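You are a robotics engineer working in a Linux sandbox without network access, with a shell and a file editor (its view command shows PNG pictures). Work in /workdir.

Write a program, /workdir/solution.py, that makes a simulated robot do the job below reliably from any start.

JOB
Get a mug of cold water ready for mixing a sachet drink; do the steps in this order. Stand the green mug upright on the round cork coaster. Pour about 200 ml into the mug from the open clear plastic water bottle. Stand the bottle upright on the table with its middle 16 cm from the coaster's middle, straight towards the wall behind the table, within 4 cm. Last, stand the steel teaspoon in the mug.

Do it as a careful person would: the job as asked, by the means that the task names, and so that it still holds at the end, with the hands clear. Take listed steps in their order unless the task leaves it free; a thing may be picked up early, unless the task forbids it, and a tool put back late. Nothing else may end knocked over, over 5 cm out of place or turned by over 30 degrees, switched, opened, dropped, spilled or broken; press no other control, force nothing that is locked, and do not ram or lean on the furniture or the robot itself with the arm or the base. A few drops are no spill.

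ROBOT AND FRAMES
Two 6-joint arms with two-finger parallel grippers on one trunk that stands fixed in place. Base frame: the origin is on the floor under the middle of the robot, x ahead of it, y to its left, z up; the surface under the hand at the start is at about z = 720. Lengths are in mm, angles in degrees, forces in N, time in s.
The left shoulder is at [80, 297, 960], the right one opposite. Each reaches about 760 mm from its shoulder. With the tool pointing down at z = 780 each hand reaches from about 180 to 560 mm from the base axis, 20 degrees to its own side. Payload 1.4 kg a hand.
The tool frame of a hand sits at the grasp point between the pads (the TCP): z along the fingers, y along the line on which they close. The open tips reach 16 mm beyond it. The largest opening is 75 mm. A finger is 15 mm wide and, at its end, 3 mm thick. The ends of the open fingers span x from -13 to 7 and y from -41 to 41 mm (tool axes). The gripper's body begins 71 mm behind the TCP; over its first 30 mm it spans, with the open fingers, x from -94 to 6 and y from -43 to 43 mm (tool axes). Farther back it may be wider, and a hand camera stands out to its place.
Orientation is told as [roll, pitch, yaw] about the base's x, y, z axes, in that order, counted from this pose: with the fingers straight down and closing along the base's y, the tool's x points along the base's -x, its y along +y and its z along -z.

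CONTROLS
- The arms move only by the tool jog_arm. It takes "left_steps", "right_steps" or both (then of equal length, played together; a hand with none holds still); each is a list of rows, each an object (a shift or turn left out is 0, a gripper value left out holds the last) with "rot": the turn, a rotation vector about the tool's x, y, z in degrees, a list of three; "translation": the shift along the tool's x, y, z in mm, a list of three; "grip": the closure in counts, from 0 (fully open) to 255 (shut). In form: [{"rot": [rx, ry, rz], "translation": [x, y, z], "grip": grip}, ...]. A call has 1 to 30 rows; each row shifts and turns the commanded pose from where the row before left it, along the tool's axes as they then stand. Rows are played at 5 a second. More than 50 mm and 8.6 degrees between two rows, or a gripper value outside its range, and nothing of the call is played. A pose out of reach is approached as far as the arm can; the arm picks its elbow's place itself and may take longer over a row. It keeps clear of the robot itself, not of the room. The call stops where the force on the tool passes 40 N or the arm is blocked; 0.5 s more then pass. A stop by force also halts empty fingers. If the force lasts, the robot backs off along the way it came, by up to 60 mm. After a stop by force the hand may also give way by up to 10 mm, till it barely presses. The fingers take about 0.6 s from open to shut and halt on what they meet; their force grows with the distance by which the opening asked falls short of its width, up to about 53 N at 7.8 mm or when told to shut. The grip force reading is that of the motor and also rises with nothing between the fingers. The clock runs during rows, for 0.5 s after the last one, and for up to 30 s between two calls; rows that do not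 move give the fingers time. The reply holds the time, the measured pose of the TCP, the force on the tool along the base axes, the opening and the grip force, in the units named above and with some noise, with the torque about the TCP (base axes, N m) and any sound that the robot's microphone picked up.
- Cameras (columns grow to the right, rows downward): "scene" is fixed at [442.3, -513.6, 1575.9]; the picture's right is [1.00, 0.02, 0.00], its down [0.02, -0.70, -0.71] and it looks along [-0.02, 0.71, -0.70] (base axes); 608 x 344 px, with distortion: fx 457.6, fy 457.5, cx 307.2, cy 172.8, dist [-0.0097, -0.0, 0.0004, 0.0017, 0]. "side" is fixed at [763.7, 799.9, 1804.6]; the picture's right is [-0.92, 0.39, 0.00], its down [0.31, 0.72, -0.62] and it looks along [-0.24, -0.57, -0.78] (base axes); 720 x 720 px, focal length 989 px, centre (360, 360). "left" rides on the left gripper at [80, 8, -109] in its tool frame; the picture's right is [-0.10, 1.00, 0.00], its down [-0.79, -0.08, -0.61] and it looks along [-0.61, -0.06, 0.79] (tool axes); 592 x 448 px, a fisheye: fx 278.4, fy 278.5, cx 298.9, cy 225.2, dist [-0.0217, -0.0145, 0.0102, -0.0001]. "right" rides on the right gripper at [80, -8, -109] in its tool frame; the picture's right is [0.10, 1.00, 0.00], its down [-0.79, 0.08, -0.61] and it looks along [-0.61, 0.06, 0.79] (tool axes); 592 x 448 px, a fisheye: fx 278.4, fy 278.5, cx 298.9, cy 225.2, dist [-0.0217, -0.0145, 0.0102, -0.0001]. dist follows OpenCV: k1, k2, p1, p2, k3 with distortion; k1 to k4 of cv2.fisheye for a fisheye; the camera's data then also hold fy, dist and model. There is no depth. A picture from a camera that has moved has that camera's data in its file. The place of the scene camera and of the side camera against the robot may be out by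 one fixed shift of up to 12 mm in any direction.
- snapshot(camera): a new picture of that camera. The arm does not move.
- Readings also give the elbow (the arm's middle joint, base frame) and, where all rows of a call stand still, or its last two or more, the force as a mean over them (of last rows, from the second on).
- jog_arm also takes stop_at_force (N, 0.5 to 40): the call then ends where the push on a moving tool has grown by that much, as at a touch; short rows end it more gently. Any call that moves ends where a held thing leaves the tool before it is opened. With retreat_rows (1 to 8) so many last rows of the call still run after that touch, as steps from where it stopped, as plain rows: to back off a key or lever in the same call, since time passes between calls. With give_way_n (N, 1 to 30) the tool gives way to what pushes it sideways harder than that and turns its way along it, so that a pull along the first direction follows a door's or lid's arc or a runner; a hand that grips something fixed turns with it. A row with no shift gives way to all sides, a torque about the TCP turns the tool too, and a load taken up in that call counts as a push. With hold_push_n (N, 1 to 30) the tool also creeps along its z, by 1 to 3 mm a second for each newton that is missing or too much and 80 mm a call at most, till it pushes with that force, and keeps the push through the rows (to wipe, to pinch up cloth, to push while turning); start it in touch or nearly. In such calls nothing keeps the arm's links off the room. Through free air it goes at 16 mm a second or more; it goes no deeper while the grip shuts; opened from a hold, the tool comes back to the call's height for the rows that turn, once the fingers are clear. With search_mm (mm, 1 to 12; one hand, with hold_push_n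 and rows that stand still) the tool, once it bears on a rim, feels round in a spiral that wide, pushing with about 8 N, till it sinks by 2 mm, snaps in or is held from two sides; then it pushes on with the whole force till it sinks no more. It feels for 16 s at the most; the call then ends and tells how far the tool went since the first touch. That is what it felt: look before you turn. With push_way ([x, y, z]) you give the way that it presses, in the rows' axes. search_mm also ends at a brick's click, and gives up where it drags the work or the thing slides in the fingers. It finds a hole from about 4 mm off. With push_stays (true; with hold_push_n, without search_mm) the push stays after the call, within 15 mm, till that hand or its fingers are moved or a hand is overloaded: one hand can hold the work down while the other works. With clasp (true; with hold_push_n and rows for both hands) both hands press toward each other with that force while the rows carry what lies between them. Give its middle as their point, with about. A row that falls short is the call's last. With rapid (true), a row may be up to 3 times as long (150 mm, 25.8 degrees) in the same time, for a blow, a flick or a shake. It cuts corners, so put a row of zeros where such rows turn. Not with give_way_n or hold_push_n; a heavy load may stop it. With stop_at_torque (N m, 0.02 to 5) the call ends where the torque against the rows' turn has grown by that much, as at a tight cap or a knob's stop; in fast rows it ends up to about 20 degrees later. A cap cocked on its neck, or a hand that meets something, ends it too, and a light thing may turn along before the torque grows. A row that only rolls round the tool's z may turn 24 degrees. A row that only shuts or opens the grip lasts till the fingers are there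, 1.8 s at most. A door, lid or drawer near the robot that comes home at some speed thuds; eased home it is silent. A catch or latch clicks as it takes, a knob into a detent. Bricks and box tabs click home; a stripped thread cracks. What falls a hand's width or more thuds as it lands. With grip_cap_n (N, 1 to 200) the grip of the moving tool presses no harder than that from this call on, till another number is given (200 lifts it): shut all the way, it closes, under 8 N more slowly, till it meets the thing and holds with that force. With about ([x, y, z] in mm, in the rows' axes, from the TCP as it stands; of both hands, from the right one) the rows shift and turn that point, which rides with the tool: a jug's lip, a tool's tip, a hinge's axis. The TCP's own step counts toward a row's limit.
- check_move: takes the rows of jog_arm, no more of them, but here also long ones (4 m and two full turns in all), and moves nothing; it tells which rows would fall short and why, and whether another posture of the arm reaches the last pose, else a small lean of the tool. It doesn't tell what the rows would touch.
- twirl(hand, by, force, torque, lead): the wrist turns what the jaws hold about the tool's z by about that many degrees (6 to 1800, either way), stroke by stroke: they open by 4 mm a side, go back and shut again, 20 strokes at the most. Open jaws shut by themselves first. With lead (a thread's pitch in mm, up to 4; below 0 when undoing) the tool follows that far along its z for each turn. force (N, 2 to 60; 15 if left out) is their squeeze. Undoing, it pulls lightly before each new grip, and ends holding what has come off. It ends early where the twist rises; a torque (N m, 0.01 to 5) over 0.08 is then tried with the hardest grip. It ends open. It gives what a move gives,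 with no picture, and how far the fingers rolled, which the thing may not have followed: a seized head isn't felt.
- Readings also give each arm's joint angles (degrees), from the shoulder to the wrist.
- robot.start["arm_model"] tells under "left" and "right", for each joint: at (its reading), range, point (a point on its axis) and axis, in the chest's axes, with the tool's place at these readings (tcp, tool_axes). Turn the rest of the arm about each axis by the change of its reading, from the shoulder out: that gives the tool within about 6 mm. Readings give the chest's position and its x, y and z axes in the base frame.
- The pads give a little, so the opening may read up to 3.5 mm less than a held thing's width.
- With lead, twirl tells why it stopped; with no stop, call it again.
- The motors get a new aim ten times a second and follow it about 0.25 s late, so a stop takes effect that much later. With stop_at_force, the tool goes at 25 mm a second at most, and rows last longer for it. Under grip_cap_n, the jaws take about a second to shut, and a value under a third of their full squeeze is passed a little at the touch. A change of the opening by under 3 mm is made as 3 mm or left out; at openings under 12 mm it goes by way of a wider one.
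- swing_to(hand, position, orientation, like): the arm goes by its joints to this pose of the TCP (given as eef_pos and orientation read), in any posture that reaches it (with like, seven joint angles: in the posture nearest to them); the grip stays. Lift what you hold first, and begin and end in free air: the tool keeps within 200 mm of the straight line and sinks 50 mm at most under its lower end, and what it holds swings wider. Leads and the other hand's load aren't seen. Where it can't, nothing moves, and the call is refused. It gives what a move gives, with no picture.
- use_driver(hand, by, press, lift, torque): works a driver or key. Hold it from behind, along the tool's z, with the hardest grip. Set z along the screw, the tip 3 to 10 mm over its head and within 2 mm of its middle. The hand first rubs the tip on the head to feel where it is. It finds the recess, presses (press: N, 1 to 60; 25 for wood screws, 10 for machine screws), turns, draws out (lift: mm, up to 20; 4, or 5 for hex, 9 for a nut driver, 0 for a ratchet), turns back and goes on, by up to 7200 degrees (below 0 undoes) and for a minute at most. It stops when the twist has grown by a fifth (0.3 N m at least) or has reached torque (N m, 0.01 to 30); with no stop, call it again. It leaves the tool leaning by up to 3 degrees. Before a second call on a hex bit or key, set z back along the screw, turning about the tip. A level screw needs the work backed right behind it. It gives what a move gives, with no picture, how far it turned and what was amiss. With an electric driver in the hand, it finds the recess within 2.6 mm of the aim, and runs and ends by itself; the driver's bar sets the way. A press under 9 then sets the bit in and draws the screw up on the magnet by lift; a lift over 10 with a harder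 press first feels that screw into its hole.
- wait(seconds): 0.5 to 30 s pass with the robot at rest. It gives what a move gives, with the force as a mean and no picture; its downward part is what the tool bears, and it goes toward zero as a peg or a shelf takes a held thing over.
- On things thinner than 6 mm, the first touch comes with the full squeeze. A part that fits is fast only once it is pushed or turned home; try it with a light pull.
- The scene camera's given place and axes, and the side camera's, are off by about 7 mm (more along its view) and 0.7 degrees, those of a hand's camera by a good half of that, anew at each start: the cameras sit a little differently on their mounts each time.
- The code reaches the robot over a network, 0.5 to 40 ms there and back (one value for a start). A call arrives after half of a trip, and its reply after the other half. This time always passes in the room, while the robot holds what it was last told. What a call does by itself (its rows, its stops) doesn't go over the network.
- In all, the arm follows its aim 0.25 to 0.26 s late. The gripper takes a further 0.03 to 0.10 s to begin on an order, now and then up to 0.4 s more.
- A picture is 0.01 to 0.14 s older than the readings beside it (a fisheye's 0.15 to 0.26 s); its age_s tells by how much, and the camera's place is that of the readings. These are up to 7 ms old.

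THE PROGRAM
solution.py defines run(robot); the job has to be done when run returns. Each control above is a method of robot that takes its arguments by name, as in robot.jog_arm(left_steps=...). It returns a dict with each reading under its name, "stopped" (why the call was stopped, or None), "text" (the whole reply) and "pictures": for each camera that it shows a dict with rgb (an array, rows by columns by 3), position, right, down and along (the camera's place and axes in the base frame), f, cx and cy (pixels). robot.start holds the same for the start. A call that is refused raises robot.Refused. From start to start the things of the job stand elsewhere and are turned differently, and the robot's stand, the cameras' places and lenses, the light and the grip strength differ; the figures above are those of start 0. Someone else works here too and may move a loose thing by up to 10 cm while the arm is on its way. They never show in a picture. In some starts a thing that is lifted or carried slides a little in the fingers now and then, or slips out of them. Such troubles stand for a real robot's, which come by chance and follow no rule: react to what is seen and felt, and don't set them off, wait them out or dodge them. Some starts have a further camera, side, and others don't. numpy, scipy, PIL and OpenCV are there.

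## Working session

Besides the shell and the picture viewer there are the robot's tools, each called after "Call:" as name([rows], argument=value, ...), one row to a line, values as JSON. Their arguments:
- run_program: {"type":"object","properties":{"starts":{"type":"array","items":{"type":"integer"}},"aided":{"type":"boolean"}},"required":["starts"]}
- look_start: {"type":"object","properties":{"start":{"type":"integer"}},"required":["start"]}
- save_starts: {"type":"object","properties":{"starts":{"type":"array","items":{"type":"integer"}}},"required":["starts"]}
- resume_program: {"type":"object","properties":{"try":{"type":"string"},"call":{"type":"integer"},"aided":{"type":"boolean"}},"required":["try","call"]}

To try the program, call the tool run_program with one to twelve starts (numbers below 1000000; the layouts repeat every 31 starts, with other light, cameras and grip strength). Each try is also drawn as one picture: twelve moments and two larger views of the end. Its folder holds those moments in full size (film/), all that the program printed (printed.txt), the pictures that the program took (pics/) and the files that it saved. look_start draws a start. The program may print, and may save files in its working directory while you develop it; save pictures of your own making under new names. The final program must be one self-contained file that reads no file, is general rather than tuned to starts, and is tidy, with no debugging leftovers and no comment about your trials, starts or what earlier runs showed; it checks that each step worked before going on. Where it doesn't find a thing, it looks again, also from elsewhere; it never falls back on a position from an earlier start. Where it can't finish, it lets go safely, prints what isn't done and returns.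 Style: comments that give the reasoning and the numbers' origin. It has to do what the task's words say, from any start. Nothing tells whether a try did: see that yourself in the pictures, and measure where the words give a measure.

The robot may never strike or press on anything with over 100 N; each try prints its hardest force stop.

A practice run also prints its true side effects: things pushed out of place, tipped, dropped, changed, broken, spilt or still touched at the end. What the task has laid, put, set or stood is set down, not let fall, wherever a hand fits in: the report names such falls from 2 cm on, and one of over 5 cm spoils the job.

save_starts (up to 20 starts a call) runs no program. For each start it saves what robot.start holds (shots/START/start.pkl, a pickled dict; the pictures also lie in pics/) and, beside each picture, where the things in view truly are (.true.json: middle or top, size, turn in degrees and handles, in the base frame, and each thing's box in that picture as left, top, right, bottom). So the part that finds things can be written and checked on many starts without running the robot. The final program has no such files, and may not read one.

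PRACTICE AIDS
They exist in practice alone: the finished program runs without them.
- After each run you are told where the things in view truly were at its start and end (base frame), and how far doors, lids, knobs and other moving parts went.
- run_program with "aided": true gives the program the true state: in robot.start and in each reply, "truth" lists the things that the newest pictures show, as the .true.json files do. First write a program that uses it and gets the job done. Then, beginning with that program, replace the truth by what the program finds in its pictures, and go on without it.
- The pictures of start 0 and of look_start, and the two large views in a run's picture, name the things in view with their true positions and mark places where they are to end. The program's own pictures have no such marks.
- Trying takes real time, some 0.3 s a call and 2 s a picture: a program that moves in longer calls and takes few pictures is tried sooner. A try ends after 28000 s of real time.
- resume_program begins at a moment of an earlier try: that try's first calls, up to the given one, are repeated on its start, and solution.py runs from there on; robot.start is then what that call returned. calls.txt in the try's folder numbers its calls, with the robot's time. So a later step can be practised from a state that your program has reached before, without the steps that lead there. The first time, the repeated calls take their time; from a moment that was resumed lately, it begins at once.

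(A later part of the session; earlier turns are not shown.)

```bash
cd /workdir/runs && cut -c1-150 016_start0/log.txt | head -150; echo; cut -c1-150 016_start5/log.txt | head -90
```

```text
[-1] == look_round 0 1
[21] calibrated on 3500 matches, 0.30 px left over
[21]   spot coaster l 22 [0. 0. 0.] 0 0.64
[21]   spot mug l 22 [0. 0. 0.] 124 0.64
[21]   spot bottle l 22 [0. 0. 0.] 0 0.45
[21]   spot spoon l 22 [0. 0. 0.] -83 0.82
[21] == place_mug 99 44
[21] mug left 51 1 [21. 55. 72. 16. 89. -2.] [-0.5 -0.3 -0.8]
[22]   spot mug l 1 [ 4.7  0.3 -4. ] 123 0.7
[23]   spot mug l 1 [ 0.2 -3.5  0. ] 122 0.75
[23]   at grasp [-0.6  0.4 -0. ] [-9.4  4.8  0.7]
[23]   closed 6.8 52.5
[24]   spot mug l 1 [ 6.8 -0.5 -1. ] 113 0.8
[24]   in grip [0.3 2.3 1.8]
[25]   hold mug [-0.  -0.   0.5] 0.0 0.8 0.81 6.8
[25] watch -120.0 400.0 30.0 63
[26]   spot coaster r 1 [-2. -3.  0.] 0 0.5
[27]   hold mug [-0.7 -0.   0.9] -2.8 0.73 0.79 6.2
[27]   down [ 2.  -1.8 -1.3] [ 0.7 -0.4  2.4]
[27]   down [ 2.3 -2.2 -0.6] [-0.1  0.6  3.5]
[27] == look_round 179 46
[33]   spot coaster r 6 [1.5 4.  0. ] 0 0.39
[33]   spot mug r 6 [ 3.2 -2.7  0. ] 107 0.73
[33]   spot bottle r 6 [0. 1. 0.] 0 0.48
[33]   spot spoon r 6 [ 0.7 -1.4  0. ] -82 0.84
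[33] == pour_water 215 49
[33] bottle right 48 4 [ 19.  38. 137. -62.  43. -16.] [ 0.4  0.9 -0.3]
[34]   spot bottle r 1 [2.5 8.5 0. ] 0 0.3
[35]   spot bottle r 1 [-1.  -8.  -2.5] 0 0.52
[36]   spot bottle r 1 [1.5 0.  1.5] 0 0.48
[37]   spot bottle r 1 [-1.   0.  -0.5] 0 0.45
[38]   spot bottle r 1 [1.  0.  0.5] 0 0.45
[38]   at grasp [ 0.3  0.5 -0.1] [-0.3  0.7  0.1]
[38]   closed 58.6 20.7
[39]   spot bottle r 1 [ 0.  -0.5  0. ] 0 0.48
[39]   in grip [ 1.   0.4 -0.6]
[40]   hold bottle [-0.8  0.   0.2] -1.3 0.48 0.45 57.4
[40] pour 90.0 -30.0 35
[40] watch 135.0 400.0 46.0 88
[41]   spot mug l 1 [-1.  -0.5  0. ] 0 0.56
[42]   spot mug l 1 [ 1.  -0.5  0. ] 1 0.57
[42]    step 65.5 0.005
[42]   tilt 0.0 0.4 water 0
[43]   hold bottle [ 1.6 -0.   2.3] -13.5 -0.3 0.42 56.8
[44]   spot mug l 1 [ 0.4 -1.5  0. ] -91 0.61
[44]    step 85.5 0.005
[44]   tilt 33.9 34.0 water 0
[45]   hold bottle [-0.   0.  -2.2] -4.6 0.41 0.46 56.8
[46]   spot mug l 1 [-1.3  1.7  0. ] -91 0.61
[46]    step 64.0 0.007
[46]   tilt 70.0 70.0 water 0
[47]   hold bottle [ 0.8  0.  -0. ] -1.5 0.46 0.42 56.8
[48]   spot mug l 1 [0.5 0.  0. ] -91 0.59
[48]    step 85.5 0.009
[48]   tilt 72.4 72.3 water 0
[49]   hold bottle [-0.3 -0.   0.6] -3.9 0.22 0.48 56.4
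[50]   spot mug l 1 [0.5 0.  0. ] -91 0.6
[50]    step 68.0 0.01
[50]   tilt 71.6 71.4 water 0
[51]   hold bottle [ 0.9 -0.   0. ] -0.7 0.5 0.45 56.8
[52]   spot mug l 1 [-0.5  0.5  0. ] -92 0.56
[52]    step 67.0 0.012
[52]   tilt 74.2 73.9 water 0
[53]   hold bottle [-0.2 -0.   1. ] -2.2 0.39 0.47 56.2
[54]   spot mug l 1 [0. 0. 0.] -91 0.57
[54]    step 68.0 0.009
[54]   tilt 76.7 76.5 water 0
[55]   hold bottle [ 0.  -0.   1.5] -1.2 0.32 0.51 56.6
[56]   spot mug l 1 [ 0.5 -0.5  0. ] -91 0.56
[56]    step 35.5 0.006
[56]   tilt 78.2 78.1 water 0
[57]   hold bottle [1.5 0.  1.8] 6.7 0.47 0.4 56.4
[58]   spot mug l 1 [-0.5  0.5  0. ] -92 0.55
[58]    step 55.5 0.008
[58]   tilt 80.8 80.6 water 0
[59]   hold bottle [ 2.  -0.   0.8] 5.5 0.49 0.41 56.0
[60]   spot mug l 1 [-0.5  0.   0. ] -92 0.53
[60]    step 67.0 0.013
[60]   tilt 83.0 80.0 water 0
[60] setback: the right arm cannot reach that far
[60] == sort_out 342 56
[60] == look_round 342 56
[63]   spot coaster l 3 [0.5 0.  0. ] 0 0.34
[63]   spot mug l 3 [1.4 0.5 0. ] 108 0.66
[63]   spot spoon l 3 [-0.2  2.   0. ] -82 0.87
[63] == pour_water 360 58
[63] pour -30.0 30.0 29
[63] watch 120.0 480.0 53.0 34
[64]   spot mug l 1 [-2.6 -1.5  0. ] 107 0.38
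[65]   spot mug l 1 [0.5 0.1 0. ] 107 0.39
[65]    step 33.5 0.008
[65]   tilt 0.0 0.5 water 0
[66]   hold bottle [ 0.3 -0.   1.5] 2.2 0.53 0.46 55.6
[67]   spot mug l 1 [ 0.1 -0.5  0. ] 106 0.27
[67] setback: the mug is not where it was
[67] == sort_out 392 60
[68]   hold bottle [ 1.8  0.  -4.4] -4.0 0.5 0.47 55.2
[68]   down [ 3.1  2.  -1.4] [-3.  -1.8  0.5]
[68]   down [ 4.5  2.3 -0.1] [0.4 0.4 2.4]
[68] == look_round 424 62
[88]   spot coaster l 20 [ 0. -1.  0.] 0 0.36
[88]   spot mug l 20 [1.4 0.5 0. ] 108 0.65
[88]   spot bottle l 20 [ 4. -1.  1.] 0 0.45
[88]   spot spoon l 20 [ 0.1 -0.5  0. ] -82 0.84
[88] == pour_water 502 68
[88] bottle right 41 2 [ 21.  38. 139. -67.  52. -12.] [ 0.5  0.8 -0.3]
[89]   spot bottle r 1 [ 2.5  2.5 -1. ] 0 0.45
[90]   spot bottle r 1 [-0.5 -1.  -1. ] 0 0.48
[91]   spot bottle r 1 [0.  0.5 0. ] 0 0.39
[91]   at grasp [ 0.2 -0.7  0.1] [-1.6 -2.1  4.8]
[91]   closed 55.6 21.6
[92]   spot bottle r 1 [-1.  -2.5 -1.5] 0 0.54
[92]   in grip [ 2.  -0.1 -2.6]
[93]   hold bottle [-0.2 -0.   0.2] -0.1 0.57 0.57 54.6
[93] pour 120.0 -60.0 32
[93] watch 165.0 270.0 53.0 93
[94]   spot mug l 1 [ 0.6 -0.3  0. ] 108 0.64
[95]   spot mug l 1 [-1.1  0.1  0. ] 108 0.64
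[95]    step 77.5 0.008
[95]   tilt 0.0 0.1 water 0
[96]   hold bottle [ 5.3 -0.   2.3] 1.4 -0.37 0.47 53.6
[97]   spot mug l 1 [1.5 0.3 0. ] 108 0.67
[97]    step 27.0 0.017
[97]   tilt 45.7 45.9 water 0
[98]   hold bottle [-0.1 -0.  -1.5] -3.2 0.33 0.36 53.6
[99]   spot mug l 1 [-0.5 -0.2  0. ] 108 0.68
[99]    step 9.0 0.016
[99]   tilt 70.0 70.3 water 0
[100]   hold bottle [ 2.2 -0.  -0.6] 2.5 0.37 0.29 53.6
[101]   spot mug l 1 [ 0.6 -0.4  0. ] 108 0.67
[101]    step 28.0 0.016
[101]   tilt 72.5 72.2 water 0
[102]   hold bottle [-0.1 -0.  -1.3] -2.5 0.35 0.37 53.6
[103]   spot mug l 1 [-0.6  0.3  0. ] 108 0.67
[103]    step 24.5 0.02
[103]   tilt 75.1 74.8 water 0
[104]   hold bottle [ 0.3 -0.  -3. ] -4.6 0.38 0.39 53.6
[105]   spot mug l 1 [0.4 0.6 0. ] 108 0.66
[105]    step 26.0 0.01
[105]   tilt 77.6 77.2 water 0
[106]   hold bottle [-0.4 -0.  -1.6] -3.8 0.31 0.33 53.6
[107]   spot mug l 1 [ 0.3 -1.   0. ] 108 0.66
[107]    step 26.5 0.015
[107]   tilt 80.2 79.8 water 0
[108]   hold bottle [-0.9  0.  -1.2] -4.4 0.33 0.29 53.6
[109]   spot mug l 1 [-0.6  0.3  0. ] 109 0.66
[109]    step 23.0 0.022
[109]   tilt 82.6 82.3 water 0
[110]   hold bottle [-0.5 -0.  -0.4] -1.7 0.45 0.43 53.6
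[111]   spot mug l 1 [0.3 0.6 0. ] 109 0.68

[-1] == look_round 0 1
[21] calibrated on 3544 matches, 0.37 px left over
[21]   spot coaster l 22 [0. 0. 0.] 0 0.59
[21]   spot mug l 22 [0. 0. 0.] -101 0.7
[21]   spot bottle l 22 [0. 0. 0.] 0 0.59
[21]   spot spoon l 22 [0. 0. 0.] 100 0.78
[21] == place_mug 98 42
[21] mug right 50 1 [19. 60. 69.  1. 93.  3.] [-0.3  0.7 -0.6]
[22]   spot mug r 1 [ 4.7  1.1 -3. ] -101 0.83
[23]   spot mug r 1 [-1.3 -1.4 -0.5] -96 0.78
[23]   at grasp [-0.2 -1.2  0.1] [ 8.   2.2 -3.3]
[23]   closed 7.8 58.0
[24]   spot mug r 1 [ 5.  -0.5 -0.5] -92 0.78
[24]   in grip [-0.6 -1.3  2.2]
[25]   hold mug [0.5 0.  0.5] -0.0 0.79 0.8 7.8
[25] watch 135.0 330.0 30.0 64
[26]   spot coaster l 1 [-4.5  2.   0. ] 0 0.45
[27]   hold mug [-0.   0.   1.5] 0.9 0.78 0.8 7.4
[27]   down [4.1 1.9 0.7] [-2.5 -1.   4.3]
[27]   down [5.  2.2 1.7] [-0.7 -2.2  2.9]
[27] == look_round 179 45
[33]   spot coaster r 6 [ 4.  -1.5  0. ] 0 0.34
[33]   spot mug r 6 [4.  0.5 0. ] -86 0.73
[33]   spot bottle r 6 [-0.5 -0.5  0. ] 0 0.68
[33]   spot spoon r 6 [ 0.3 -1.5  0. ] 100 0.79
[33] == pour_water 217 47
[33] bottle right 50 4 [ -4.  41. 133. -65.  50. -13.] [ 0.8  0.6 -0.3]
[34]   spot bottle r 1 [10.5  1.   0. ] 0 0.26
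[35]   spot bottle r 1 [0.5 2.  0. ] 0 0.21
[35] setback: the bottle is not where it was
[35] == sort_out 237 48
[35] == look_round 244 48
[41]   spot coaster l 6 [-1.5  1.   0. ] 0 0.37
[41]   spot mug l 6 [-0.   0.5  0. ] -87 0.73
[41]   spot bottle l 6 [-10.5   1.    0. ] 0 0.68
[41]   spot spoon l 6 [-1.2  0.8  0. ] 100 0.78
[41] == pour_water 276 51
[41] bottle right 49 4 [ -6.  42. 129. -58.  41. -17.] [ 0.7  0.7 -0.3]
[42]   spot bottle r 1 [10.5 -0.5  0. ] 0 0.34
[43]   spot bottle r 1 [-5.5 -1.  -2.5] 0 0.44
[44]   spot bottle r 1 [-0.5 -0.5 -0.5] 0 0.34
[45]   spot bottle r 1 [ 6.  10.5  5.5] 0 0.24
[45] setback: the bottle is not where it was
[45] == sort_out 303 52
[45] == look_round 310 52
[65]   spot coaster l 20 [ 1.5 -0.5  0. ] 0 0.33
[65]   spot mug l 20 [0. 0. 0.] -87 0.63
[65]   spot bottle l 20 [-4.   0.5  3. ] 0 0.58
[65]   spot spoon l 20 [0.4 0.6 0. ] 100 0.79
[65] == pour_water 388 60
[65] bottle right 42 2 [  1.  41. 138. -73.  70.  -5.] [ 0.9  0.4 -0.3]
[66]   spot bottle r 1 [ 7.   1.5 -2. ] 0 0.51
[67]   spot bottle r 1 [-3.5 -0.5 -1.5] 0 0.4
[68]   spot bottle r 1 [ 1.  -0.5  0. ] 0 0.31
[68]   at grasp [0.1 0.5 0.2] [-0.4  0.1 -1.3]
[68]   closed 58.5 17.1
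[69]   spot bottle r 1 [-0.5  1.5  0. ] 0 0.37
[69]   in grip [ 0.5  0.6 -0.4]
[70]   hold bottle [ 0.8 -0.  -0.9] -0.6 0.32 0.33 55.8
[70] pour -60.0 60.0 34
[70] watch 90.0 400.0 46.0 73
[71]   spot mug l 1 [-3.9  0.4  0. ] -44 0.37
[72]   spot mug l 1 [ 1.1 -1.   0. ] -44 0.35
[72]    step 47.5 0.05
[72]   tilt 0.0 0.2 water 0
[73]   hold bottle [ 2.1 -0.  -2.8] -3.5 0.24 0.44 55.4
[74]   spot mug l 1 [-0.5  0.5  0. ] -85 0.36
[74]    step 26.5 0.058
[74]   tilt 43.3 43.3 water 83
[75]   hold bottle [-2.9 -0.   6.1] -11.7 -0.12 0.44 55.0
[76]   spot mug l 1 [1.  0.6 0. ] -87 0.36
[76]    step 29.5 0.029
[76] setback: the waterline is not to be seen
[76] == sort_out 470 64
[76] == look_round 470 64
[85] setback: no clear way for the left hand
[85] == sort_out 516 69
[85] setback: no clear way for the left hand
[85] == sort_out 516 69
[85] setback: no clear way for the left hand
[85] == sort_out 516 70
[85] setback: no clear way for the left hand
[85] == sort_out 516 70
[85] setback: no clear way for the left hand
[85] == sort_out 516 70
[85] setback: no clear way for the left hand
[85] == sort_out 516 71
[85] setback: no clear way for the left hand
[86]   hold bottle [0.5 0.  1. ] 3.2 0.51 0.49 53.8
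[86]   down [7.9 0.8 1. ] [-0.5 -1.2  0.9]
```

View /workdir/runs/016_start0/film.png

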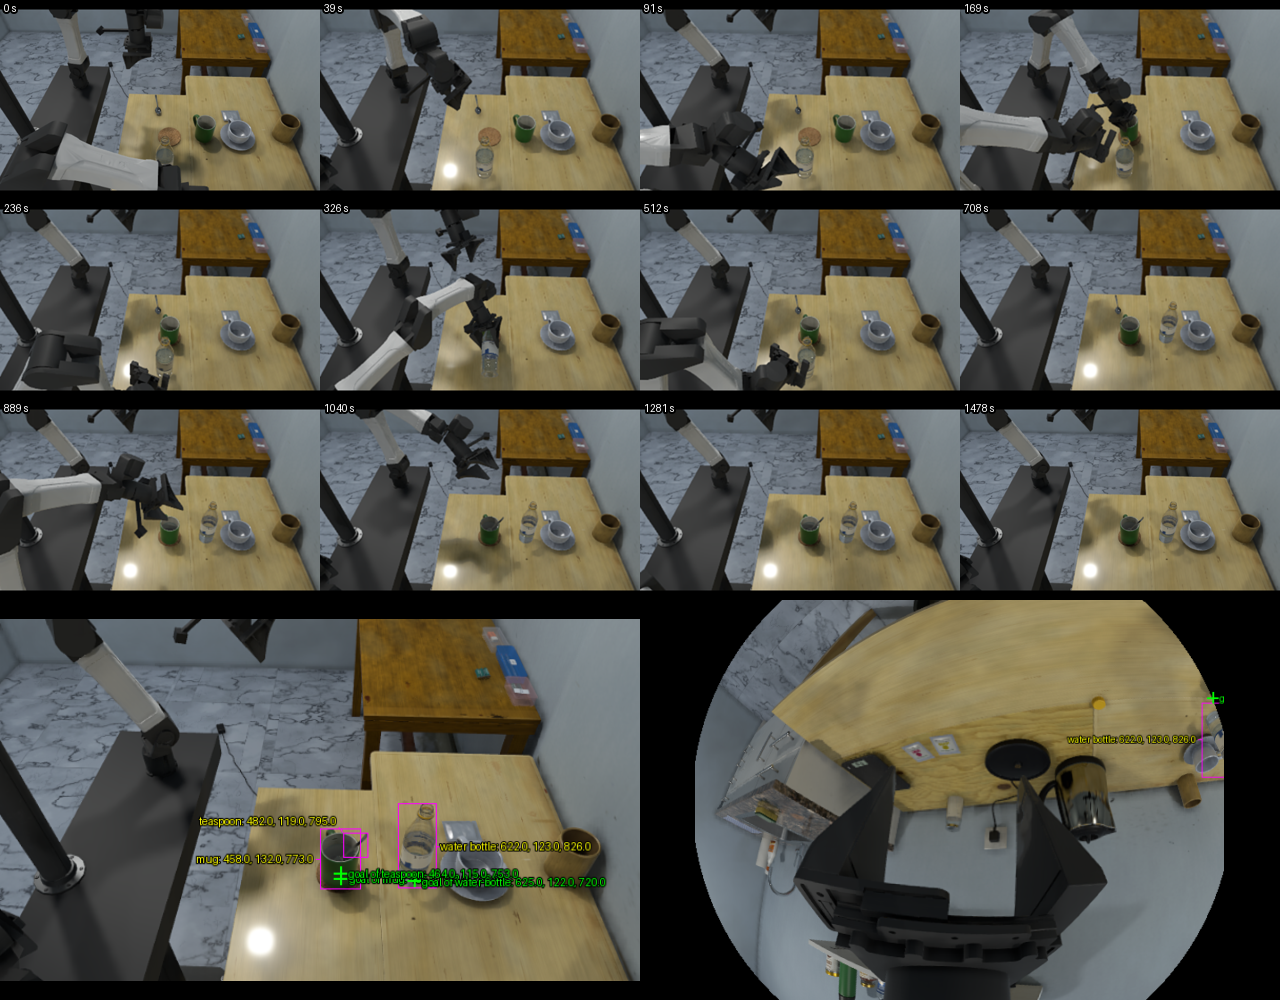

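```bash
cd /workdir/runs && cut -c1-130 016_start0/log.txt | sed -n 150,222p | grep -v "step "; echo; cut -c1-130 016_start1/log.txt | grep -v "step " | sed -n 7,200p | awk '!/spot mug/ || NR<22'
```

```text
[111]   spot mug l 1 [0.3 0.6 0. ] 109 0.68
[111]   tilt 85.1 85.0 water 42
[112]   hold bottle [-4.   0.  -5.5] -16.6 0.4 0.39 53.6
[113]   spot mug l 1 [-0.3 -0.6  0. ] 108 0.66
[113]   tilt 87.7 87.6 water 102
[114]   hold bottle [-1.7 -0.  -1.7] -6.8 0.39 0.4 53.6
[115]   spot mug l 1 [1.4 0.5 0. ] 109 0.66
[115]   tilt 90.2 90.0 water 148
[116]   hold bottle [-3.4  0.  -4.8] -14.6 0.49 0.42 53.4
[117]   spot mug l 1 [-1.  -0.3  0. ] 108 0.68
[117]   tilt 92.0 91.6 water 189
[118]   hold bottle [-3.6 -0.  -5.9] -16.4 0.46 0.35 53.4
[119]   spot mug l 1 [0.5 0.2 0. ] 108 0.66
[119]   tilt 92.4 92.2 water 204
[120]   spot mug l 1 [0.3 0.6 0. ] 109 0.65
[120]   tilt 0.0 0.7 water 210
[120] 210 ml are in the mug
[120] == stand_bottle 640 77
[121]   hold bottle [-0.9  0.  -0.6] -4.0 0.46 0.53 53.4
[121]   down [-2.7 -1.1 -6.2] [-3.7 -3.   1.2]
[121]   down [-2.6 -1.  -6.4] [0.  0.  1.9]
[121] == look_round 662 78
[141]   spot coaster l 20 [0.5 0.  0. ] 0 0.35
[141]   spot mug l 20 [-2.  -0.3  0. ] 108 0.64
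[141]   spot bottle l 20 [-7.5  1.5  0. ] 0 0.23
[141]   spot bottle l 20 [0. 0. 0.] 0 0.23
[141] setback: the bottle is not to be seen
[141] == sort_out 743 90
[141] == look_round 743 90
[161]   spot coaster l 20 [-0.5 -1.   0. ] 0 0.36
[161]   spot mug l 20 [ 0.1 -0.5  0. ] 108 0.64
[161]   spot bottle l 20 [-6.  2.  0.] 0 0.23
[161]   spot bottle l 20 [0. 0. 0.] 0 0.23
[161] setback: the bottle is not to be seen
[161] == sort_out 828 104
[161] == look_round 828 104
[181]   spot coaster l 20 [0.  0.5 0. ] 0 0.36
[181]   spot mug l 20 [0. 0. 0.] 108 0.64
[181]   spot bottle l 20 [-8.5 -0.5  0. ] 0 0.27
[181]   spot spoon l 20 [-0.5 -0.1  0. ] -82 0.82
[181] == stand_spoon 914 112
[181] spoon left 32 1 [-23.  45. 110.  31.  71.  74.] [ 0.3 -0.  -0.9]
[182]   spot spoon l 1 [0.9 1.1 0. ] -83 0.89
[183]   spot spoon l 1 [-0.3  2.   0. ] -83 0.91
[183]   at grasp [-1.9 -1.1  2.4] [-2.8 -3.6  3.6]
[183]   closed 7.0 52.7
[183]   in grip [ 2.3 -0.5 -2.1]
[183] watch -150.0 480.0 30.0 70
[184]   spot mug r 1 [-2.6  2.1  0. ] 106 0.71
[188]   dipped [ 0.4  0.  -0.6]
[190] == look_round 978 114
[210]   spot coaster r 20 [0. 0. 0.] 0 0.35
[210]   spot mug r 20 [ 1.9 -2.   0. ] 108 0.64
[210]   spot bottle r 20 [1.5 1.  0. ] 0 0.24
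[210]   spot bottle r 20 [0. 0. 0.] 0 0.24
[210] setback: the bottle is not to be seen
[210] == sort_out 1062 125
[210] == look_round 1062 125
[230]   spot coaster l 20 [0. 0. 0.] 0 0.35
[230]   spot mug l 20 [0.5 0.1 0. ] 107 0.64
[230]   spot bottle l 20 [4. 1. 0.] 0 0.24
[230]   spot bottle l 20 [0. 0. 0.] 0 0.24
[230] setback: the bottle is not to be seen
[230] == sort_out 1145 135
[230] == look_round 1145 135
[250]   spot coaster l 20 [ 0.  -0.5  0. ] 0 0.35
[250]   spot mug l 20 [0. 0. 0.] 108 0.63

[21] == place_mug 101 43
[21] mug left 52 1 [15. 50. 76. 29. 87. -7.] [-0.1  0.4 -0.9]
[22]   spot mug l 1 [ 1.6 -2.  -1. ] -130 0.77
[23]   spot mug l 1 [-2.   0.7  0.5] -128 0.78
[23]   at grasp [-0.1 -0.3  0.6] [10.3 -2.5 -1.9]
[23]   closed 5.9 54.1
[24]   spot mug l 1 [ 1.5 -3.5  4. ] -124 0.77
[24]   in grip [-2.  -4.7 -4.9]
[25]   hold mug [ 0.5 -0.   0. ] -0.9 0.81 0.81 5.9
[25] watch -135.0 400.0 50.0 64
[26]   spot coaster r 1 [-1.  1.  0.] 0 0.4
[27]   hold mug [ 0.2  0.  -1. ] -0.6 0.74 0.74 5.9
[27]   down [ 2.  -2.5  5. ] [-4.5  3.5  8.2]
[27]   down [ 2.5 -3.7  6.4] [ 1.  -0.3  3.5]
[27] == look_round 182 45
[33]   spot coaster r 6 [ 0. -1.  0.] 0 0.37
[33]   spot mug r 6 [ 4.1 -3.1  0. ] -138 0.59
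[33]   spot bottle r 6 [0. 0. 0.] 0 0.5
[33]   spot spoon r 6 [ 0.4 -0.6  0. ] -14 0.86
[33] == pour_water 219 48
[33] bottle right 41 4 [ 14.  32. 157. -75.  39. -18.] [ 0.4  0.9 -0.3]
[34]   spot bottle r 1 [0.5 8.  0. ] 0 0.3
[35]   spot bottle r 1 [-2.  -5.5  0. ] 0 0.39
[36]   spot bottle r 1 [3. 0. 0.] 0 0.49
[37]   spot bottle r 1 [-1. -3. -1.] 0 0.48
[38]   spot bottle r 1 [-0.5  2.5  0. ] 0 0.53
[38]   at grasp [-0.4 -1.1 -0.6] [ 0.3 -1.   2.9]
[38]   closed 57.7 23.0
[39]   spot bottle r 1 [0.  2.5 1. ] 0 0.56
[39]   in grip [-1.9  1.5  2.8]
[40]   hold bottle [-0.3  0.  -1.6] -4.7 0.48 0.5 57.7
[40] pour 105.0 -30.0 35
[40] watch 135.0 400.0 46.0 89
[42]   tilt 0.0 0.1 water 0
[43]   hold bottle [ 0.7  0.  -3.5] -6.3 0.54 0.58 57.7
[44]   tilt 45.0 45.2 water 0
[45]   hold bottle [-0.9 -0.  -3. ] -9.0 0.49 0.52 57.7
[46]   tilt 70.0 70.1 water 0
[47]   hold bottle [-0.5 -0.  -0.5] -2.4 0.5 0.5 57.7
[48]   tilt 72.5 72.1 water 0
[49]   hold bottle [-1.9 -0.  -1.2] -7.6 0.47 0.5 57.7
[50]   tilt 75.0 74.3 water 0
[51]   hold bottle [ 4.8 -0.  -4.2] 3.6 0.48 0.34 57.7
[52]   tilt 77.5 77.1 water 0
[53]   hold bottle [-5.8 -0.  -0.1] -19.0 0.47 0.23 57.7
[54]   tilt 80.0 79.4 water 0
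[55]   hold bottle [-5.  -0.  -3.4] -22.6 0.43 0.27 57.7
[56]   tilt 82.5 82.1 water 0
[57]   hold bottle [-1.7 -0.  -3.2] -11.5 0.41 0.5 57.7
[58]   tilt 85.0 84.5 water 0
[59]   hold bottle [-2.7 -0.   0.1] -10.9 0.44 0.39 57.7
[60]   tilt 87.5 87.5 water 87
[61]   hold bottle [-6.7 -0.   0.7] -19.6 0.43 0.21 57.7
[62]   tilt 89.9 89.7 water 129
[63]   hold bottle [-0.9 -0.  -3. ] -9.3 0.43 0.51 57.4
[64]   tilt 92.4 92.1 water 179
[65]   hold bottle [-2.4 -0.  -3.7] -13.9 0.43 0.44 57.4
[66]   tilt 93.2 92.9 water 202
[67]   tilt 0.0 0.6 water 202
[67] 202 ml are in the mug
[67] == stand_bottle 370 58
[68]   hold bottle [ 0.  -0.  -0.5] -1.7 0.47 0.5 57.4
[68]   down [ 2.6  1.3 -3.5] [-5.  -3.2  5.2]
[68]   down [ 4.   4.  -2.6] [-0.3  0.4 -1.3]
[68] == look_round 392 58
[74]   spot coaster l 6 [0.5 0.  0. ] 0 0.35
[74]   spot bottle l 6 [2.5 1.  0. ] 0 0.5
[74]   spot spoon l 6 [0. 0. 0.] -14 0.87
[74] == stand_spoon 427 62
[74] spoon left 35 1 [ -4.  28. 139. -14.  82. -16.] [ 0.5 -0.  -0.9]
[75]   spot spoon l 1 [1.2 0.8 0. ] -13 0.95
[76]   spot spoon l 1 [ 1.5 -0.3  0. ] -14 0.75
[76]   at grasp [-2.3 -0.5  1.1] [-4.1 -0.3  8.4]
[76]   closed 6.3 53.9
[76]   in grip [ 3.3 -0.  -1.4]
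[76] watch -120.0 270.0 30.0 95
[81]   dipped [-1.6 -1.4  1.6]
[83] == look_round 486 63
[89]   spot coaster r 6 [-0.5 -0.5  0. ] 0 0.35
[89]   spot bottle r 6 [0.  0.5 0. ] 0 0.5
[89] done: the mug is 4 mm off the coaster's middle, the bottle 3 mm off its place
[89] end 66
```

```bash
cd /workdir/runs && cut -c1-130 016_start2/log.txt | grep -v "step " | sed -n 7,200p | awk '!/spot mug/ || NR<42'; cat ../dev/v10.py; cat ../dev/m3.txt | grep -v " ok .*{} \[" | cut -c1-250
```

```text
[21] == place_mug 100 42
[21] mug left 34 1 [28. 82. 33.  4. 82. -4.] [-0.7  0.5 -0.5]
[22]   spot mug l 1 [ 3.2 -0.2 -1.5] -77 0.45
[23]   spot mug l 1 [-0.3 -0.4  2. ] 148 0.54
[23]   at grasp [ 0.6  1.3 -0.2] [-4.8  2.7  0.8]
[23]   closed 7.5 54.1
[24]   spot mug l 1 [-8.1 -1.4 -2.5] 146 0.62
[24]   in grip [ 6.6 -6.8 -2.4]
[25]   hold mug [16.2 -0.  -1.9] -14.6 0.53 0.41 7.5
[25] watch -135.0 330.0 30.0 60
[26]   spot coaster r 1 [-2. -1.  0.] 0 0.52
[27]   hold mug [-0.4 -0.  -4.6] -6.8 0.53 0.54 7.5
[27]   down [ 5.4 -3.9  0.8] [-4.1  3.   4.5]
[27]   down [ 6.2 -4.7  1.5] [-0.6  1.1  4.3]
[27] == look_round 185 45
[33]   spot coaster r 6 [1.5 1.  0. ] 0 0.37
[33]   spot mug r 6 [24.3 -7.5  0. ] -80 0.59
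[33]   spot bottle r 6 [ 0.  -0.5  0. ] 0 0.48
[33]   spot spoon r 6 [ 0.  -1.1  0. ] -116 0.79
[33] setback: 'place mug' has not worked out
[33] == sort_out 223 47
[33] == look_round 223 47
[39]   spot coaster r 6 [ 1.  -0.5  0. ] 0 0.37
[39]   spot mug r 6 [0.6 0.4 0. ] 172 0.59
[39]   spot bottle r 6 [0.5 0.  0. ] 0 0.49
[39]   spot spoon r 6 [0.7 0.2 0. ] -116 0.8
[39] == place_mug 253 50
[39] mug right 51 1 [36. 60. 60. 22. 94.  5.] [-0.5 -0.4 -0.8]
[40]   spot mug r 1 [2.5 1.4 0. ] 168 0.75
[41]   spot mug r 1 [0.5 0.9 0. ] 166 0.83
[41]   at grasp [ 0.6 -0.2 -0. ] [ 2.1  1.4 -1.8]
[41]   closed 6.9 53.9
[42]   spot mug r 1 [2.9 3.1 0. ] 162 0.83
[42]   in grip [-1.3  2.1  0.8]
[43]   hold mug [-0.  -0.   0.5] -0.3 0.83 0.84 6.9
[43] watch 165.0 330.0 50.0 65
[44]   spot coaster l 1 [-2.  0.  0.] 0 0.44
[45]   hold mug [-0.5  0.   2.5] 1.5 0.79 0.82 6.9
[45]   down [2.7 0.7 2.1] [-0.1 -0.3 -0.5]
[45]   down [ 1.9 -0.8  0.5] [-5.8 -4.6  0. ]
[45] == look_round 310 53
[51]   spot coaster l 6 [1. 1. 0.] 0 0.25
[51]   spot bottle l 6 [-0.5  0.   0. ] 0 0.45
[51]   spot spoon l 6 [-0.5  1.3  0. ] -116 0.81
[51] == pour_water 348 56
[51] bottle right 50 4 [ 12.  44. 122. -55.  44. -15.] [ 0.5  0.8 -0.3]
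[52]   spot bottle r 1 [-1.5  2.5  0. ] 0 0.33
[53]   spot bottle r 1 [ 0. -2.  0.] 0 0.35
[54]   spot bottle r 1 [2.5 0.  0. ] 0 0.4
[55]   spot bottle r 1 [0. 1. 0.] 0 0.51
[56]   spot bottle r 1 [-0.5 -1.  -0.5] 0 0.47
[56]   at grasp [ 0.6  0.2 -0. ] [1.7 0.7 2.6]
[56]   closed 58.8 22.1
[57]   spot bottle r 1 [-0.5  0.   0.5] 0 0.46
[57]   in grip [-0.3  0.6  0.2]
[58]   hold bottle [-2.7  0.   0.6] -4.6 0.48 0.44 56.1
[58] pour 105.0 -45.0 34
[58] watch 120.0 270.0 46.0 94
[60]   tilt 0.0 0.3 water 0
[61]   hold bottle [-0.6 -0.   0.2] -1.3 0.42 0.43 56.1
[62]   tilt 45.0 45.3 water 0
[63]   hold bottle [-2.4 -0.   0.6] -4.0 0.43 0.45 56.1
[64]   tilt 70.0 70.5 water 0
[65]   hold bottle [ 0.4  0.  -1.2] -2.8 0.42 0.47 56.1
[66]   tilt 72.5 72.0 water 0
[67]   hold bottle [-2.2 -0.   0.7] -3.7 0.41 0.43 56.1
[68]   tilt 75.1 74.7 water 0
[69]   hold bottle [-3.2 -0.   0.6] -6.4 0.4 0.43 56.1
[70]   tilt 77.5 77.2 water 0
[71]   hold bottle [-3.2 -0.   0.5] -6.4 0.39 0.42 56.1
[72]   tilt 80.0 79.6 water 0
[73]   hold bottle [-3.2 -0.   0.5] -6.4 0.4 0.43 56.1
[74]   tilt 82.5 82.1 water 0
[75]   hold bottle [-0.2  0.  -1.2] -4.3 0.38 0.45 56.1
[76]   tilt 85.1 85.0 water 0
[77]   hold bottle [-3.1 -0.   0. ] -7.6 0.39 0.43 56.1
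[78]   tilt 87.6 87.5 water 148
[79]   hold bottle [-3.1 -0.   0. ] -7.6 0.41 0.43 56.1
[80]   tilt 89.5 89.5 water 190
[81]   hold bottle [-2.5  0.  -0.9] -8.5 0.4 0.46 56.1
[82]   tilt 90.0 89.8 water 204
[83]   tilt 0.0 0.6 water 202
[83] 202 ml are in the mug
[83] == stand_bottle 481 64
[84]   hold bottle [-0.1  0.   0. ] -2.4 0.44 0.48 56.1
[84]   down [-1.1 -0.  -5.3] [-15.4  -8.4   3.7]
[84]   down [-0.6  0.6 -3.6] [-10.1  -4.9   4. ]
[84] == look_round 502 65
[90]   spot coaster l 6 [0.5 0.5 0. ] 0 0.26
[90]   spot bottle l 6 [-4.  -1.5  0. ] 0 0.53
[90]   spot spoon l 6 [-0.2 -0.4  0. ] -116 0.81
[90] == stand_spoon 537 69
[90] spoon left 33 1 [-9. 66. 63. 57. 82. 55.] [ 0.2 -0.  -1. ]
[91]   spot spoon l 1 [-0.4  0.2  0. ] -117 0.91
[92]   spot spoon l 1 [1.3 0.5 0. ] -116 0.89
[92]   at grasp [-1.4 -3.1  0.1] [-3.5 -1.3  2.5]
[92]   closed 7.2 53.6
[92]   in grip [ 0.8 -1.7 -0.8]
[92] watch -105.0 270.0 30.0 81
[97]   dipped [0.1 0.8 2.6]
[99] == look_round 596 71
[105]   spot coaster r 6 [ 0.  -0.5  0. ] 0 0.29
[105]   spot bottle r 6 [1. 0. 0.] 0 0.45
[105] done: the mug is 4 mm off the coaster's middle, the bottle 4 mm off its place
[105] end 73
from lab import *
TH=dict(mug=make_mug(),coaster=make_coaster(),bottle=make_bottle(),spoon=make_spoon())
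def draw(im,v,th,pose,col=(255,0,0),M=None):
    e=apply(inv(pose),[v.eye])[0]
    P=np.vstack([apply(pose@turn('z',bearing(e)),m[1]) for m in th.facing]+[apply(pose,m[1]) for m in th.fixed])
    U=v.pixels(P)
    if M is not None: U=U@M[:,:2].T+M[:,2]
    for u in U: cv2.circle(im,tuple(np.int32(u*16)),16,col,-1,cv2.LINE_AA,4)
def show(v,i='',more=(),mask=False):
    im=v.rgb.copy(); im=np.uint8((im*(190/np.percentile(im,97))).clip(0,255))
    if mask:
        for c in cv2.findContours(np.isfinite(v.blind).astype(np.uint8),cv2.RETR_LIST,cv2.CHAIN_APPROX_NONE)[0]: line(im,c[:,0],(0,255,255))
    if v.extra.get('held'): draw(im,v,TH[v.extra['held']],v.tool@v.extra['in_hand'])
    o=v.extra.get('other')
    if o and o[0]: draw(im,v,TH[o[0]],o[1],(255,0,255))
    for n,p in v.extra.get('things',{}).items():
        if p is not None and n!=v.extra.get('held') and not(o and o[0]==n): draw(im,v,TH[n],p,(0,255,255))
    for n,p in more: draw(im,v,TH[n],p,(255,255,0))
    return label(im[::-1,::-1].copy(),f'{i} {v.tag} {v.arm.name} {v.clock:.0f}')
if __name__=='__main__':
    D,arms,V=rec(sys.argv[1]); idx=eval(sys.argv[2]) if len(sys.argv)>2 else range(22,len(V))
    mont([show(V[i],i) for i in idx if i<len(V)],3)
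== ('move','mug','mug')
2 ok  (0, 194, 0, 2) t 379 pics 93 cpu 10 fired {'mug:kettle': 9} ['the mug is not where it was']
10 ok  (0, 197, 0, 2) t 377 pics 91 cpu 8 fired {'arms': 21} ['the mug is not where it was']
12 ok  (0, 194, 0, 2) t 440 pics 101 cpu 12 fired {'bottle:mug': 6} ['the mug is not where it was']
13 ok  (0, 195, 0, 2) t 428 pics 99 cpu 24 fired {'mug:kettle': 7} ['the mug is not where it was']
18 BAD (308, 0, 194, 286) t 624 pics 189 cpu 15 fired {} ['the mug is not where it was', 'no way to take hold of the mug', 'no way to take hold of the mug', 'no way to take hold of the mug']
23 ok  (0, 204, 0, 2) t 377 pics 93 cpu 8 fired {'arms': 18} ['the mug is not where it was']
27 ok  (0, 204, 0, 2) t 381 pics 91 cpu 8 fired {'spoon:bottle': 8} ['the mug is not where it was']
== ('move','coaster','mug')
2 ok  (0, 194, 0, 2) t 368 pics 90 cpu 13 fired {'arms': 16, 'mug:bottle': 8, 'mug:kettle': 9} ['the coaster has been moved']
6 ok  (0, 201, 0, 2) t 370 pics 90 cpu 11 fired {'arms': 21} ['the coaster has been moved']
7 ok  (0, 203, 0, 2) t 436 pics 96 cpu 17 fired {'bottle:spoon': 1} ['the coaster has been moved']
8 ok  (0, 196, 0, 2) t 372 pics 90 cpu 11 fired {'arms': 15} ['the coaster has been moved']
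10 ok  (0, 197, 0, 2) t 358 pics 87 cpu 10 fired {'arms': 19} ['the coaster has been moved']
12 BAD (0, 194, 0, 105) t 819 pics 204 cpu 38 fired {} ['the coaster has been moved', 'no clear way for the left hand', 'no clear way for the left hand', 'no clear way for the left hand']
13 BAD (0, 0, 248, 260) t 675 pics 198 cpu 20 fired {} ['the coaster has been moved', 'no way to take hold of the bottle', 'no way to take hold of the bottle', 'no way to take hold of the bottle']
14 ok  (0, 195, 0, 2) t 362 pics 87 cpu 12 fired {'arms': -40} ['the coaster has been moved']
16 BAD (0, 0, 295, 209) t 673 pics 198 cpu 23 fired {} ['the coaster has been moved', 'no way to take hold of the bottle', 'no way to take hold of the bottle', 'no way to take hold of the bottle']
19 ok  (0, 197, 0, 2) t 376 pics 90 cpu 9 fired {'arms': 10} ['the coaster has been moved']
20 ok  (0, 195, 0, 2) t 370 pics 90 cpu 8 fired {'arms': -31} ['the coaster has been moved']
21 ok  (0, 205, 0, 2) t 379 pics 88 cpu 11 fired {'arms': 18} ['the coaster has been moved']
23 ok  (0, 204, 0, 2) t 375 pics 90 cpu 8 fired {'arms': -23} ['the coaster has been moved']
24 ok  (0, 196, 0, 2) t 414 pics 96 cpu 10 fired {'arms': -40} ['the coaster has been moved']
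25 ok  (0, 203, 0, 2) t 376 pics 92 cpu 9 fired {'bottle:mug': 6} ['the coaster has been moved']
26 BAD (0, 200, 291, 196) t 771 pics 211 cpu 27 fired {'arms': -34} ['the coaster has been moved', 'no clear way for the right hand', 'no clear way for the right hand', 'no clear way for the right hand']
29 ok  (0, 201, 0, 2) t 376 pics 92 cpu 10 fired {'arms': -19} ['the coaster has been moved']
30 ok  (0, 205, 0, 2) t 383 pics 90 cpu 9 fired {'bottle:spoon': 7} ['the coaster has been moved']
== ('move','bottle','bottle')
2 ok  (0, 194, 0, 2) t 382 pics 92 cpu 8 fired {'mug:bottle': 8, 'mug:kettle': 9} ['the bottle is not where it was']
10 ok  (0, 197, 0, 2) t 369 pics 89 cpu 8 fired {'arms': 21} ['the bottle is not where it was']
12 ok  (0, 194, 0, 2) t 430 pics 101 cpu 9 fired {'bottle:mug': 9} ['the bottle is not where it was']
23 ok  (0, 204, 0, 2) t 378 pics 93 cpu 8 fired {'arms': 18} ['the bottle is not where it was']
27 ok  (0, 204, 0, 2) t 376 pics 91 cpu 10 fired {'spoon:bottle': 8} ['the bottle is not where it was']
== ('move','spoon','spoon')
2 ok  (0, 194, 0, 2) t 378 pics 93 cpu 11 fired {'mug:bottle': 8, 'mug:kettle': 9} ['the spoon is not where it was']
10 ok  (0, 197, 0, 2) t 372 pics 91 cpu 10 fired {'arms': 21} ['the spoon is not where it was']
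12 ok  (0, 194, 0, 2) t 431 pics 101 cpu 10 fired {'bottle:mug': 9} ['the spoon is not where it was']
13 BAD (0, 195, 0, 331) t 821 pics 206 cpu 28 fired {} ['the spoon is not where it was', 'no clear way for the left hand', 'no clear way for the left hand', 'no clear way for the left hand']
22 ok  (0, 196, 0, 2) t 429 pics 101 cpu 11 fired {'bottle:mug': 8} ['the spoon is not where it was']
23 ok  (0, 204, 0, 2) t 379 pics 93 cpu 7 fired {'arms': 18} ['the spoon is not where it was']
```

```bash
cd /workdir/dev && python v10.py 016_start5 "[34,35,42,44,45,68,72,74,75]"; cat v19.py; python v19.py 016_start0 | head -50
```

```text
from lab import *
import sys
for r in sys.argv[1:]:
  D,arms,V=rec(r); print(r)
  for i,v in enumerate(V):
    e=v.extra
    if e['held']: n,p=e['held'],v.tool@e['in_hand']
    elif e.get('other') and e['other'][0]: n,p=e['other']
    else: continue
    nn={'bottle':'water bottle','spoon':'teaspoon'}.get(n,n)
    # truth of this picture is in the log
    t=v.truth.get(nn)
    if t is None or n!='bottle': continue
    c=apply(p,[[0,0,106.5]])[0]
    print(i,v.arm.name[0],round(v.clock),'model tilt %.1f'%np.degrees(np.arccos(p[2,2])),'true',t['tilt'],'centre off',np.array(t['centre'])-c, 'own' if e['held'] else '')
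016_start0
39 r 254 model tilt 105.0 true 0 centre off [-37.04 -94.48  34.72] own
40 r 257 model tilt 0.4 true 1 centre off [ 1.69 -2.72  1.56] own
41 l 267 model tilt 0.4 true 0 centre off [ 2.27 -4.12  2.58] 
42 l 268 model tilt 0.4 true 0 centre off [ 2.27 -4.12  2.58] 
43 r 276 model tilt 45.1 true 33 centre off [ 0.86 -1.7   2.96] own
44 l 279 model tilt 34.0 true 33 centre off [ 0.72 -0.77  4.33] 
45 r 284 model tilt 70.0 true 68 centre off [ 2.66 -1.68  4.53] own
46 l 288 model tilt 70.0 true 68 centre off [ 2.32 -2.04  4.11] 
47 r 291 model tilt 72.2 true 70 centre off [ 2.61 -2.33  2.56] own
48 l 295 model tilt 72.3 true 70 centre off [ 2.76 -2.16  3.36] 
49 r 297 model tilt 74.8 true 72 centre off [ 3.3  -2.67  3.37] own
50 l 301 model tilt 71.4 true 72 centre off [ 2.84 -2.93  2.11] 
51 r 304 model tilt 73.9 true 74 centre off [ 3.27 -3.87  1.94] own
52 l 308 model tilt 73.9 true 74 centre off [ 3.27 -3.87  1.94] 
53 r 311 model tilt 76.4 true 76 centre off [ 3.4  -3.12  1.87] own
54 l 314 model tilt 76.5 true 76 centre off [ 3.54 -2.96  2.67] 
55 r 317 model tilt 79.2 true 79 centre off [ 3.77 -2.74  1.95] own
56 l 321 model tilt 78.1 true 79 centre off [ 2.94 -2.51  2.74] 
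57 r 324 model tilt 80.6 true 81 centre off [ 3.1  -3.34  3.15] own
58 l 327 model tilt 80.6 true 81 centre off [ 3.09 -3.36  2.27] 
59 r 330 model tilt 80.1 true 81 centre off [-0.48 -7.37  1.89] own
60 l 334 model tilt 80.0 true 81 centre off [-0.68 -7.61  1.52] 
61 l 349 model tilt 0.9 true 0 centre off [ 1.12 -2.29  0.16] 
62 l 354 model tilt 0.9 true 0 centre off [ 1.12 -2.29  0.16] 
63 l 358 model tilt 0.9 true 0 centre off [ 1.12 -3.29 -0.84] 
64 l 376 model tilt 0.5 true 1 centre off [ 0.39 -3.58  0.86] 
65 l 377 model tilt 0.5 true 1 centre off [ 0.39 -3.58  0.86] 
66 r 384 model tilt 45.2 true 46 centre off [-0.26 -2.89  2.17] own
67 l 388 model tilt 45.2 true 46 centre off [-0.26 -2.89  2.17] 
68 r 411 model tilt 0.2 true 1 centre off [ 3.52 -3.73  1.78] own
92 r 532 model tilt 18.4 true 0 centre off [ 1.73 -4.99  5.13] own
93 r 537 model tilt 0.2 true 0 centre off [ 2.44 -0.88  3.89] own
94 l 546 model tilt 0.1 true 1 centre off [ 1.69 -0.16 -0.33] 
95 l 547 model tilt 0.1 true 1 centre off [ 1.69 -0.16 -0.33] 
96 r 553 model tilt 45.2 true 45 centre off [ 4.91 -3.23  0.53] own
97 l 557 model tilt 45.9 true 45 centre off [ 2.13 -0.61  3.62] 
98 r 562 model tilt 70.3 true 70 centre off [1.88 0.01 4.03] own
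99 l 566 model tilt 70.3 true 70 centre off [ 1.46 -0.37  3.43] 
100 r 569 model tilt 72.2 true 72 centre off [ 1.63 -0.41  4.28] own
101 l 572 model tilt 72.2 true 72 centre off [ 2.21 -0.79  3.68] 
102 r 575 model tilt 74.8 true 74 centre off [ 1.36 -0.4   3.63] own
103 l 579 model tilt 74.8 true 74 centre off [ 1.36 -0.4   3.63] 
104 r 582 model tilt 77.2 true 77 centre off [ 1.1  -0.07  4.1 ] own
105 l 585 model tilt 77.2 true 77 centre off [ 1.22 -1.24  3.52] 
106 r 588 model tilt 79.8 true 79 centre off [ 1.51 -0.23  4.57] own
107 l 592 model tilt 79.8 true 79 centre off [ 1.11 -0.62  3.98] 
108 r 594 model tilt 82.3 true 82 centre off [ 1.41 -0.87  3.32] own
109 l 598 model tilt 82.3 true 82 centre off [ 1.41 -0.87  3.32] 
110 r 601 model tilt 85.0 true 84 centre off [ 1.58 -1.08  3.59] own
```

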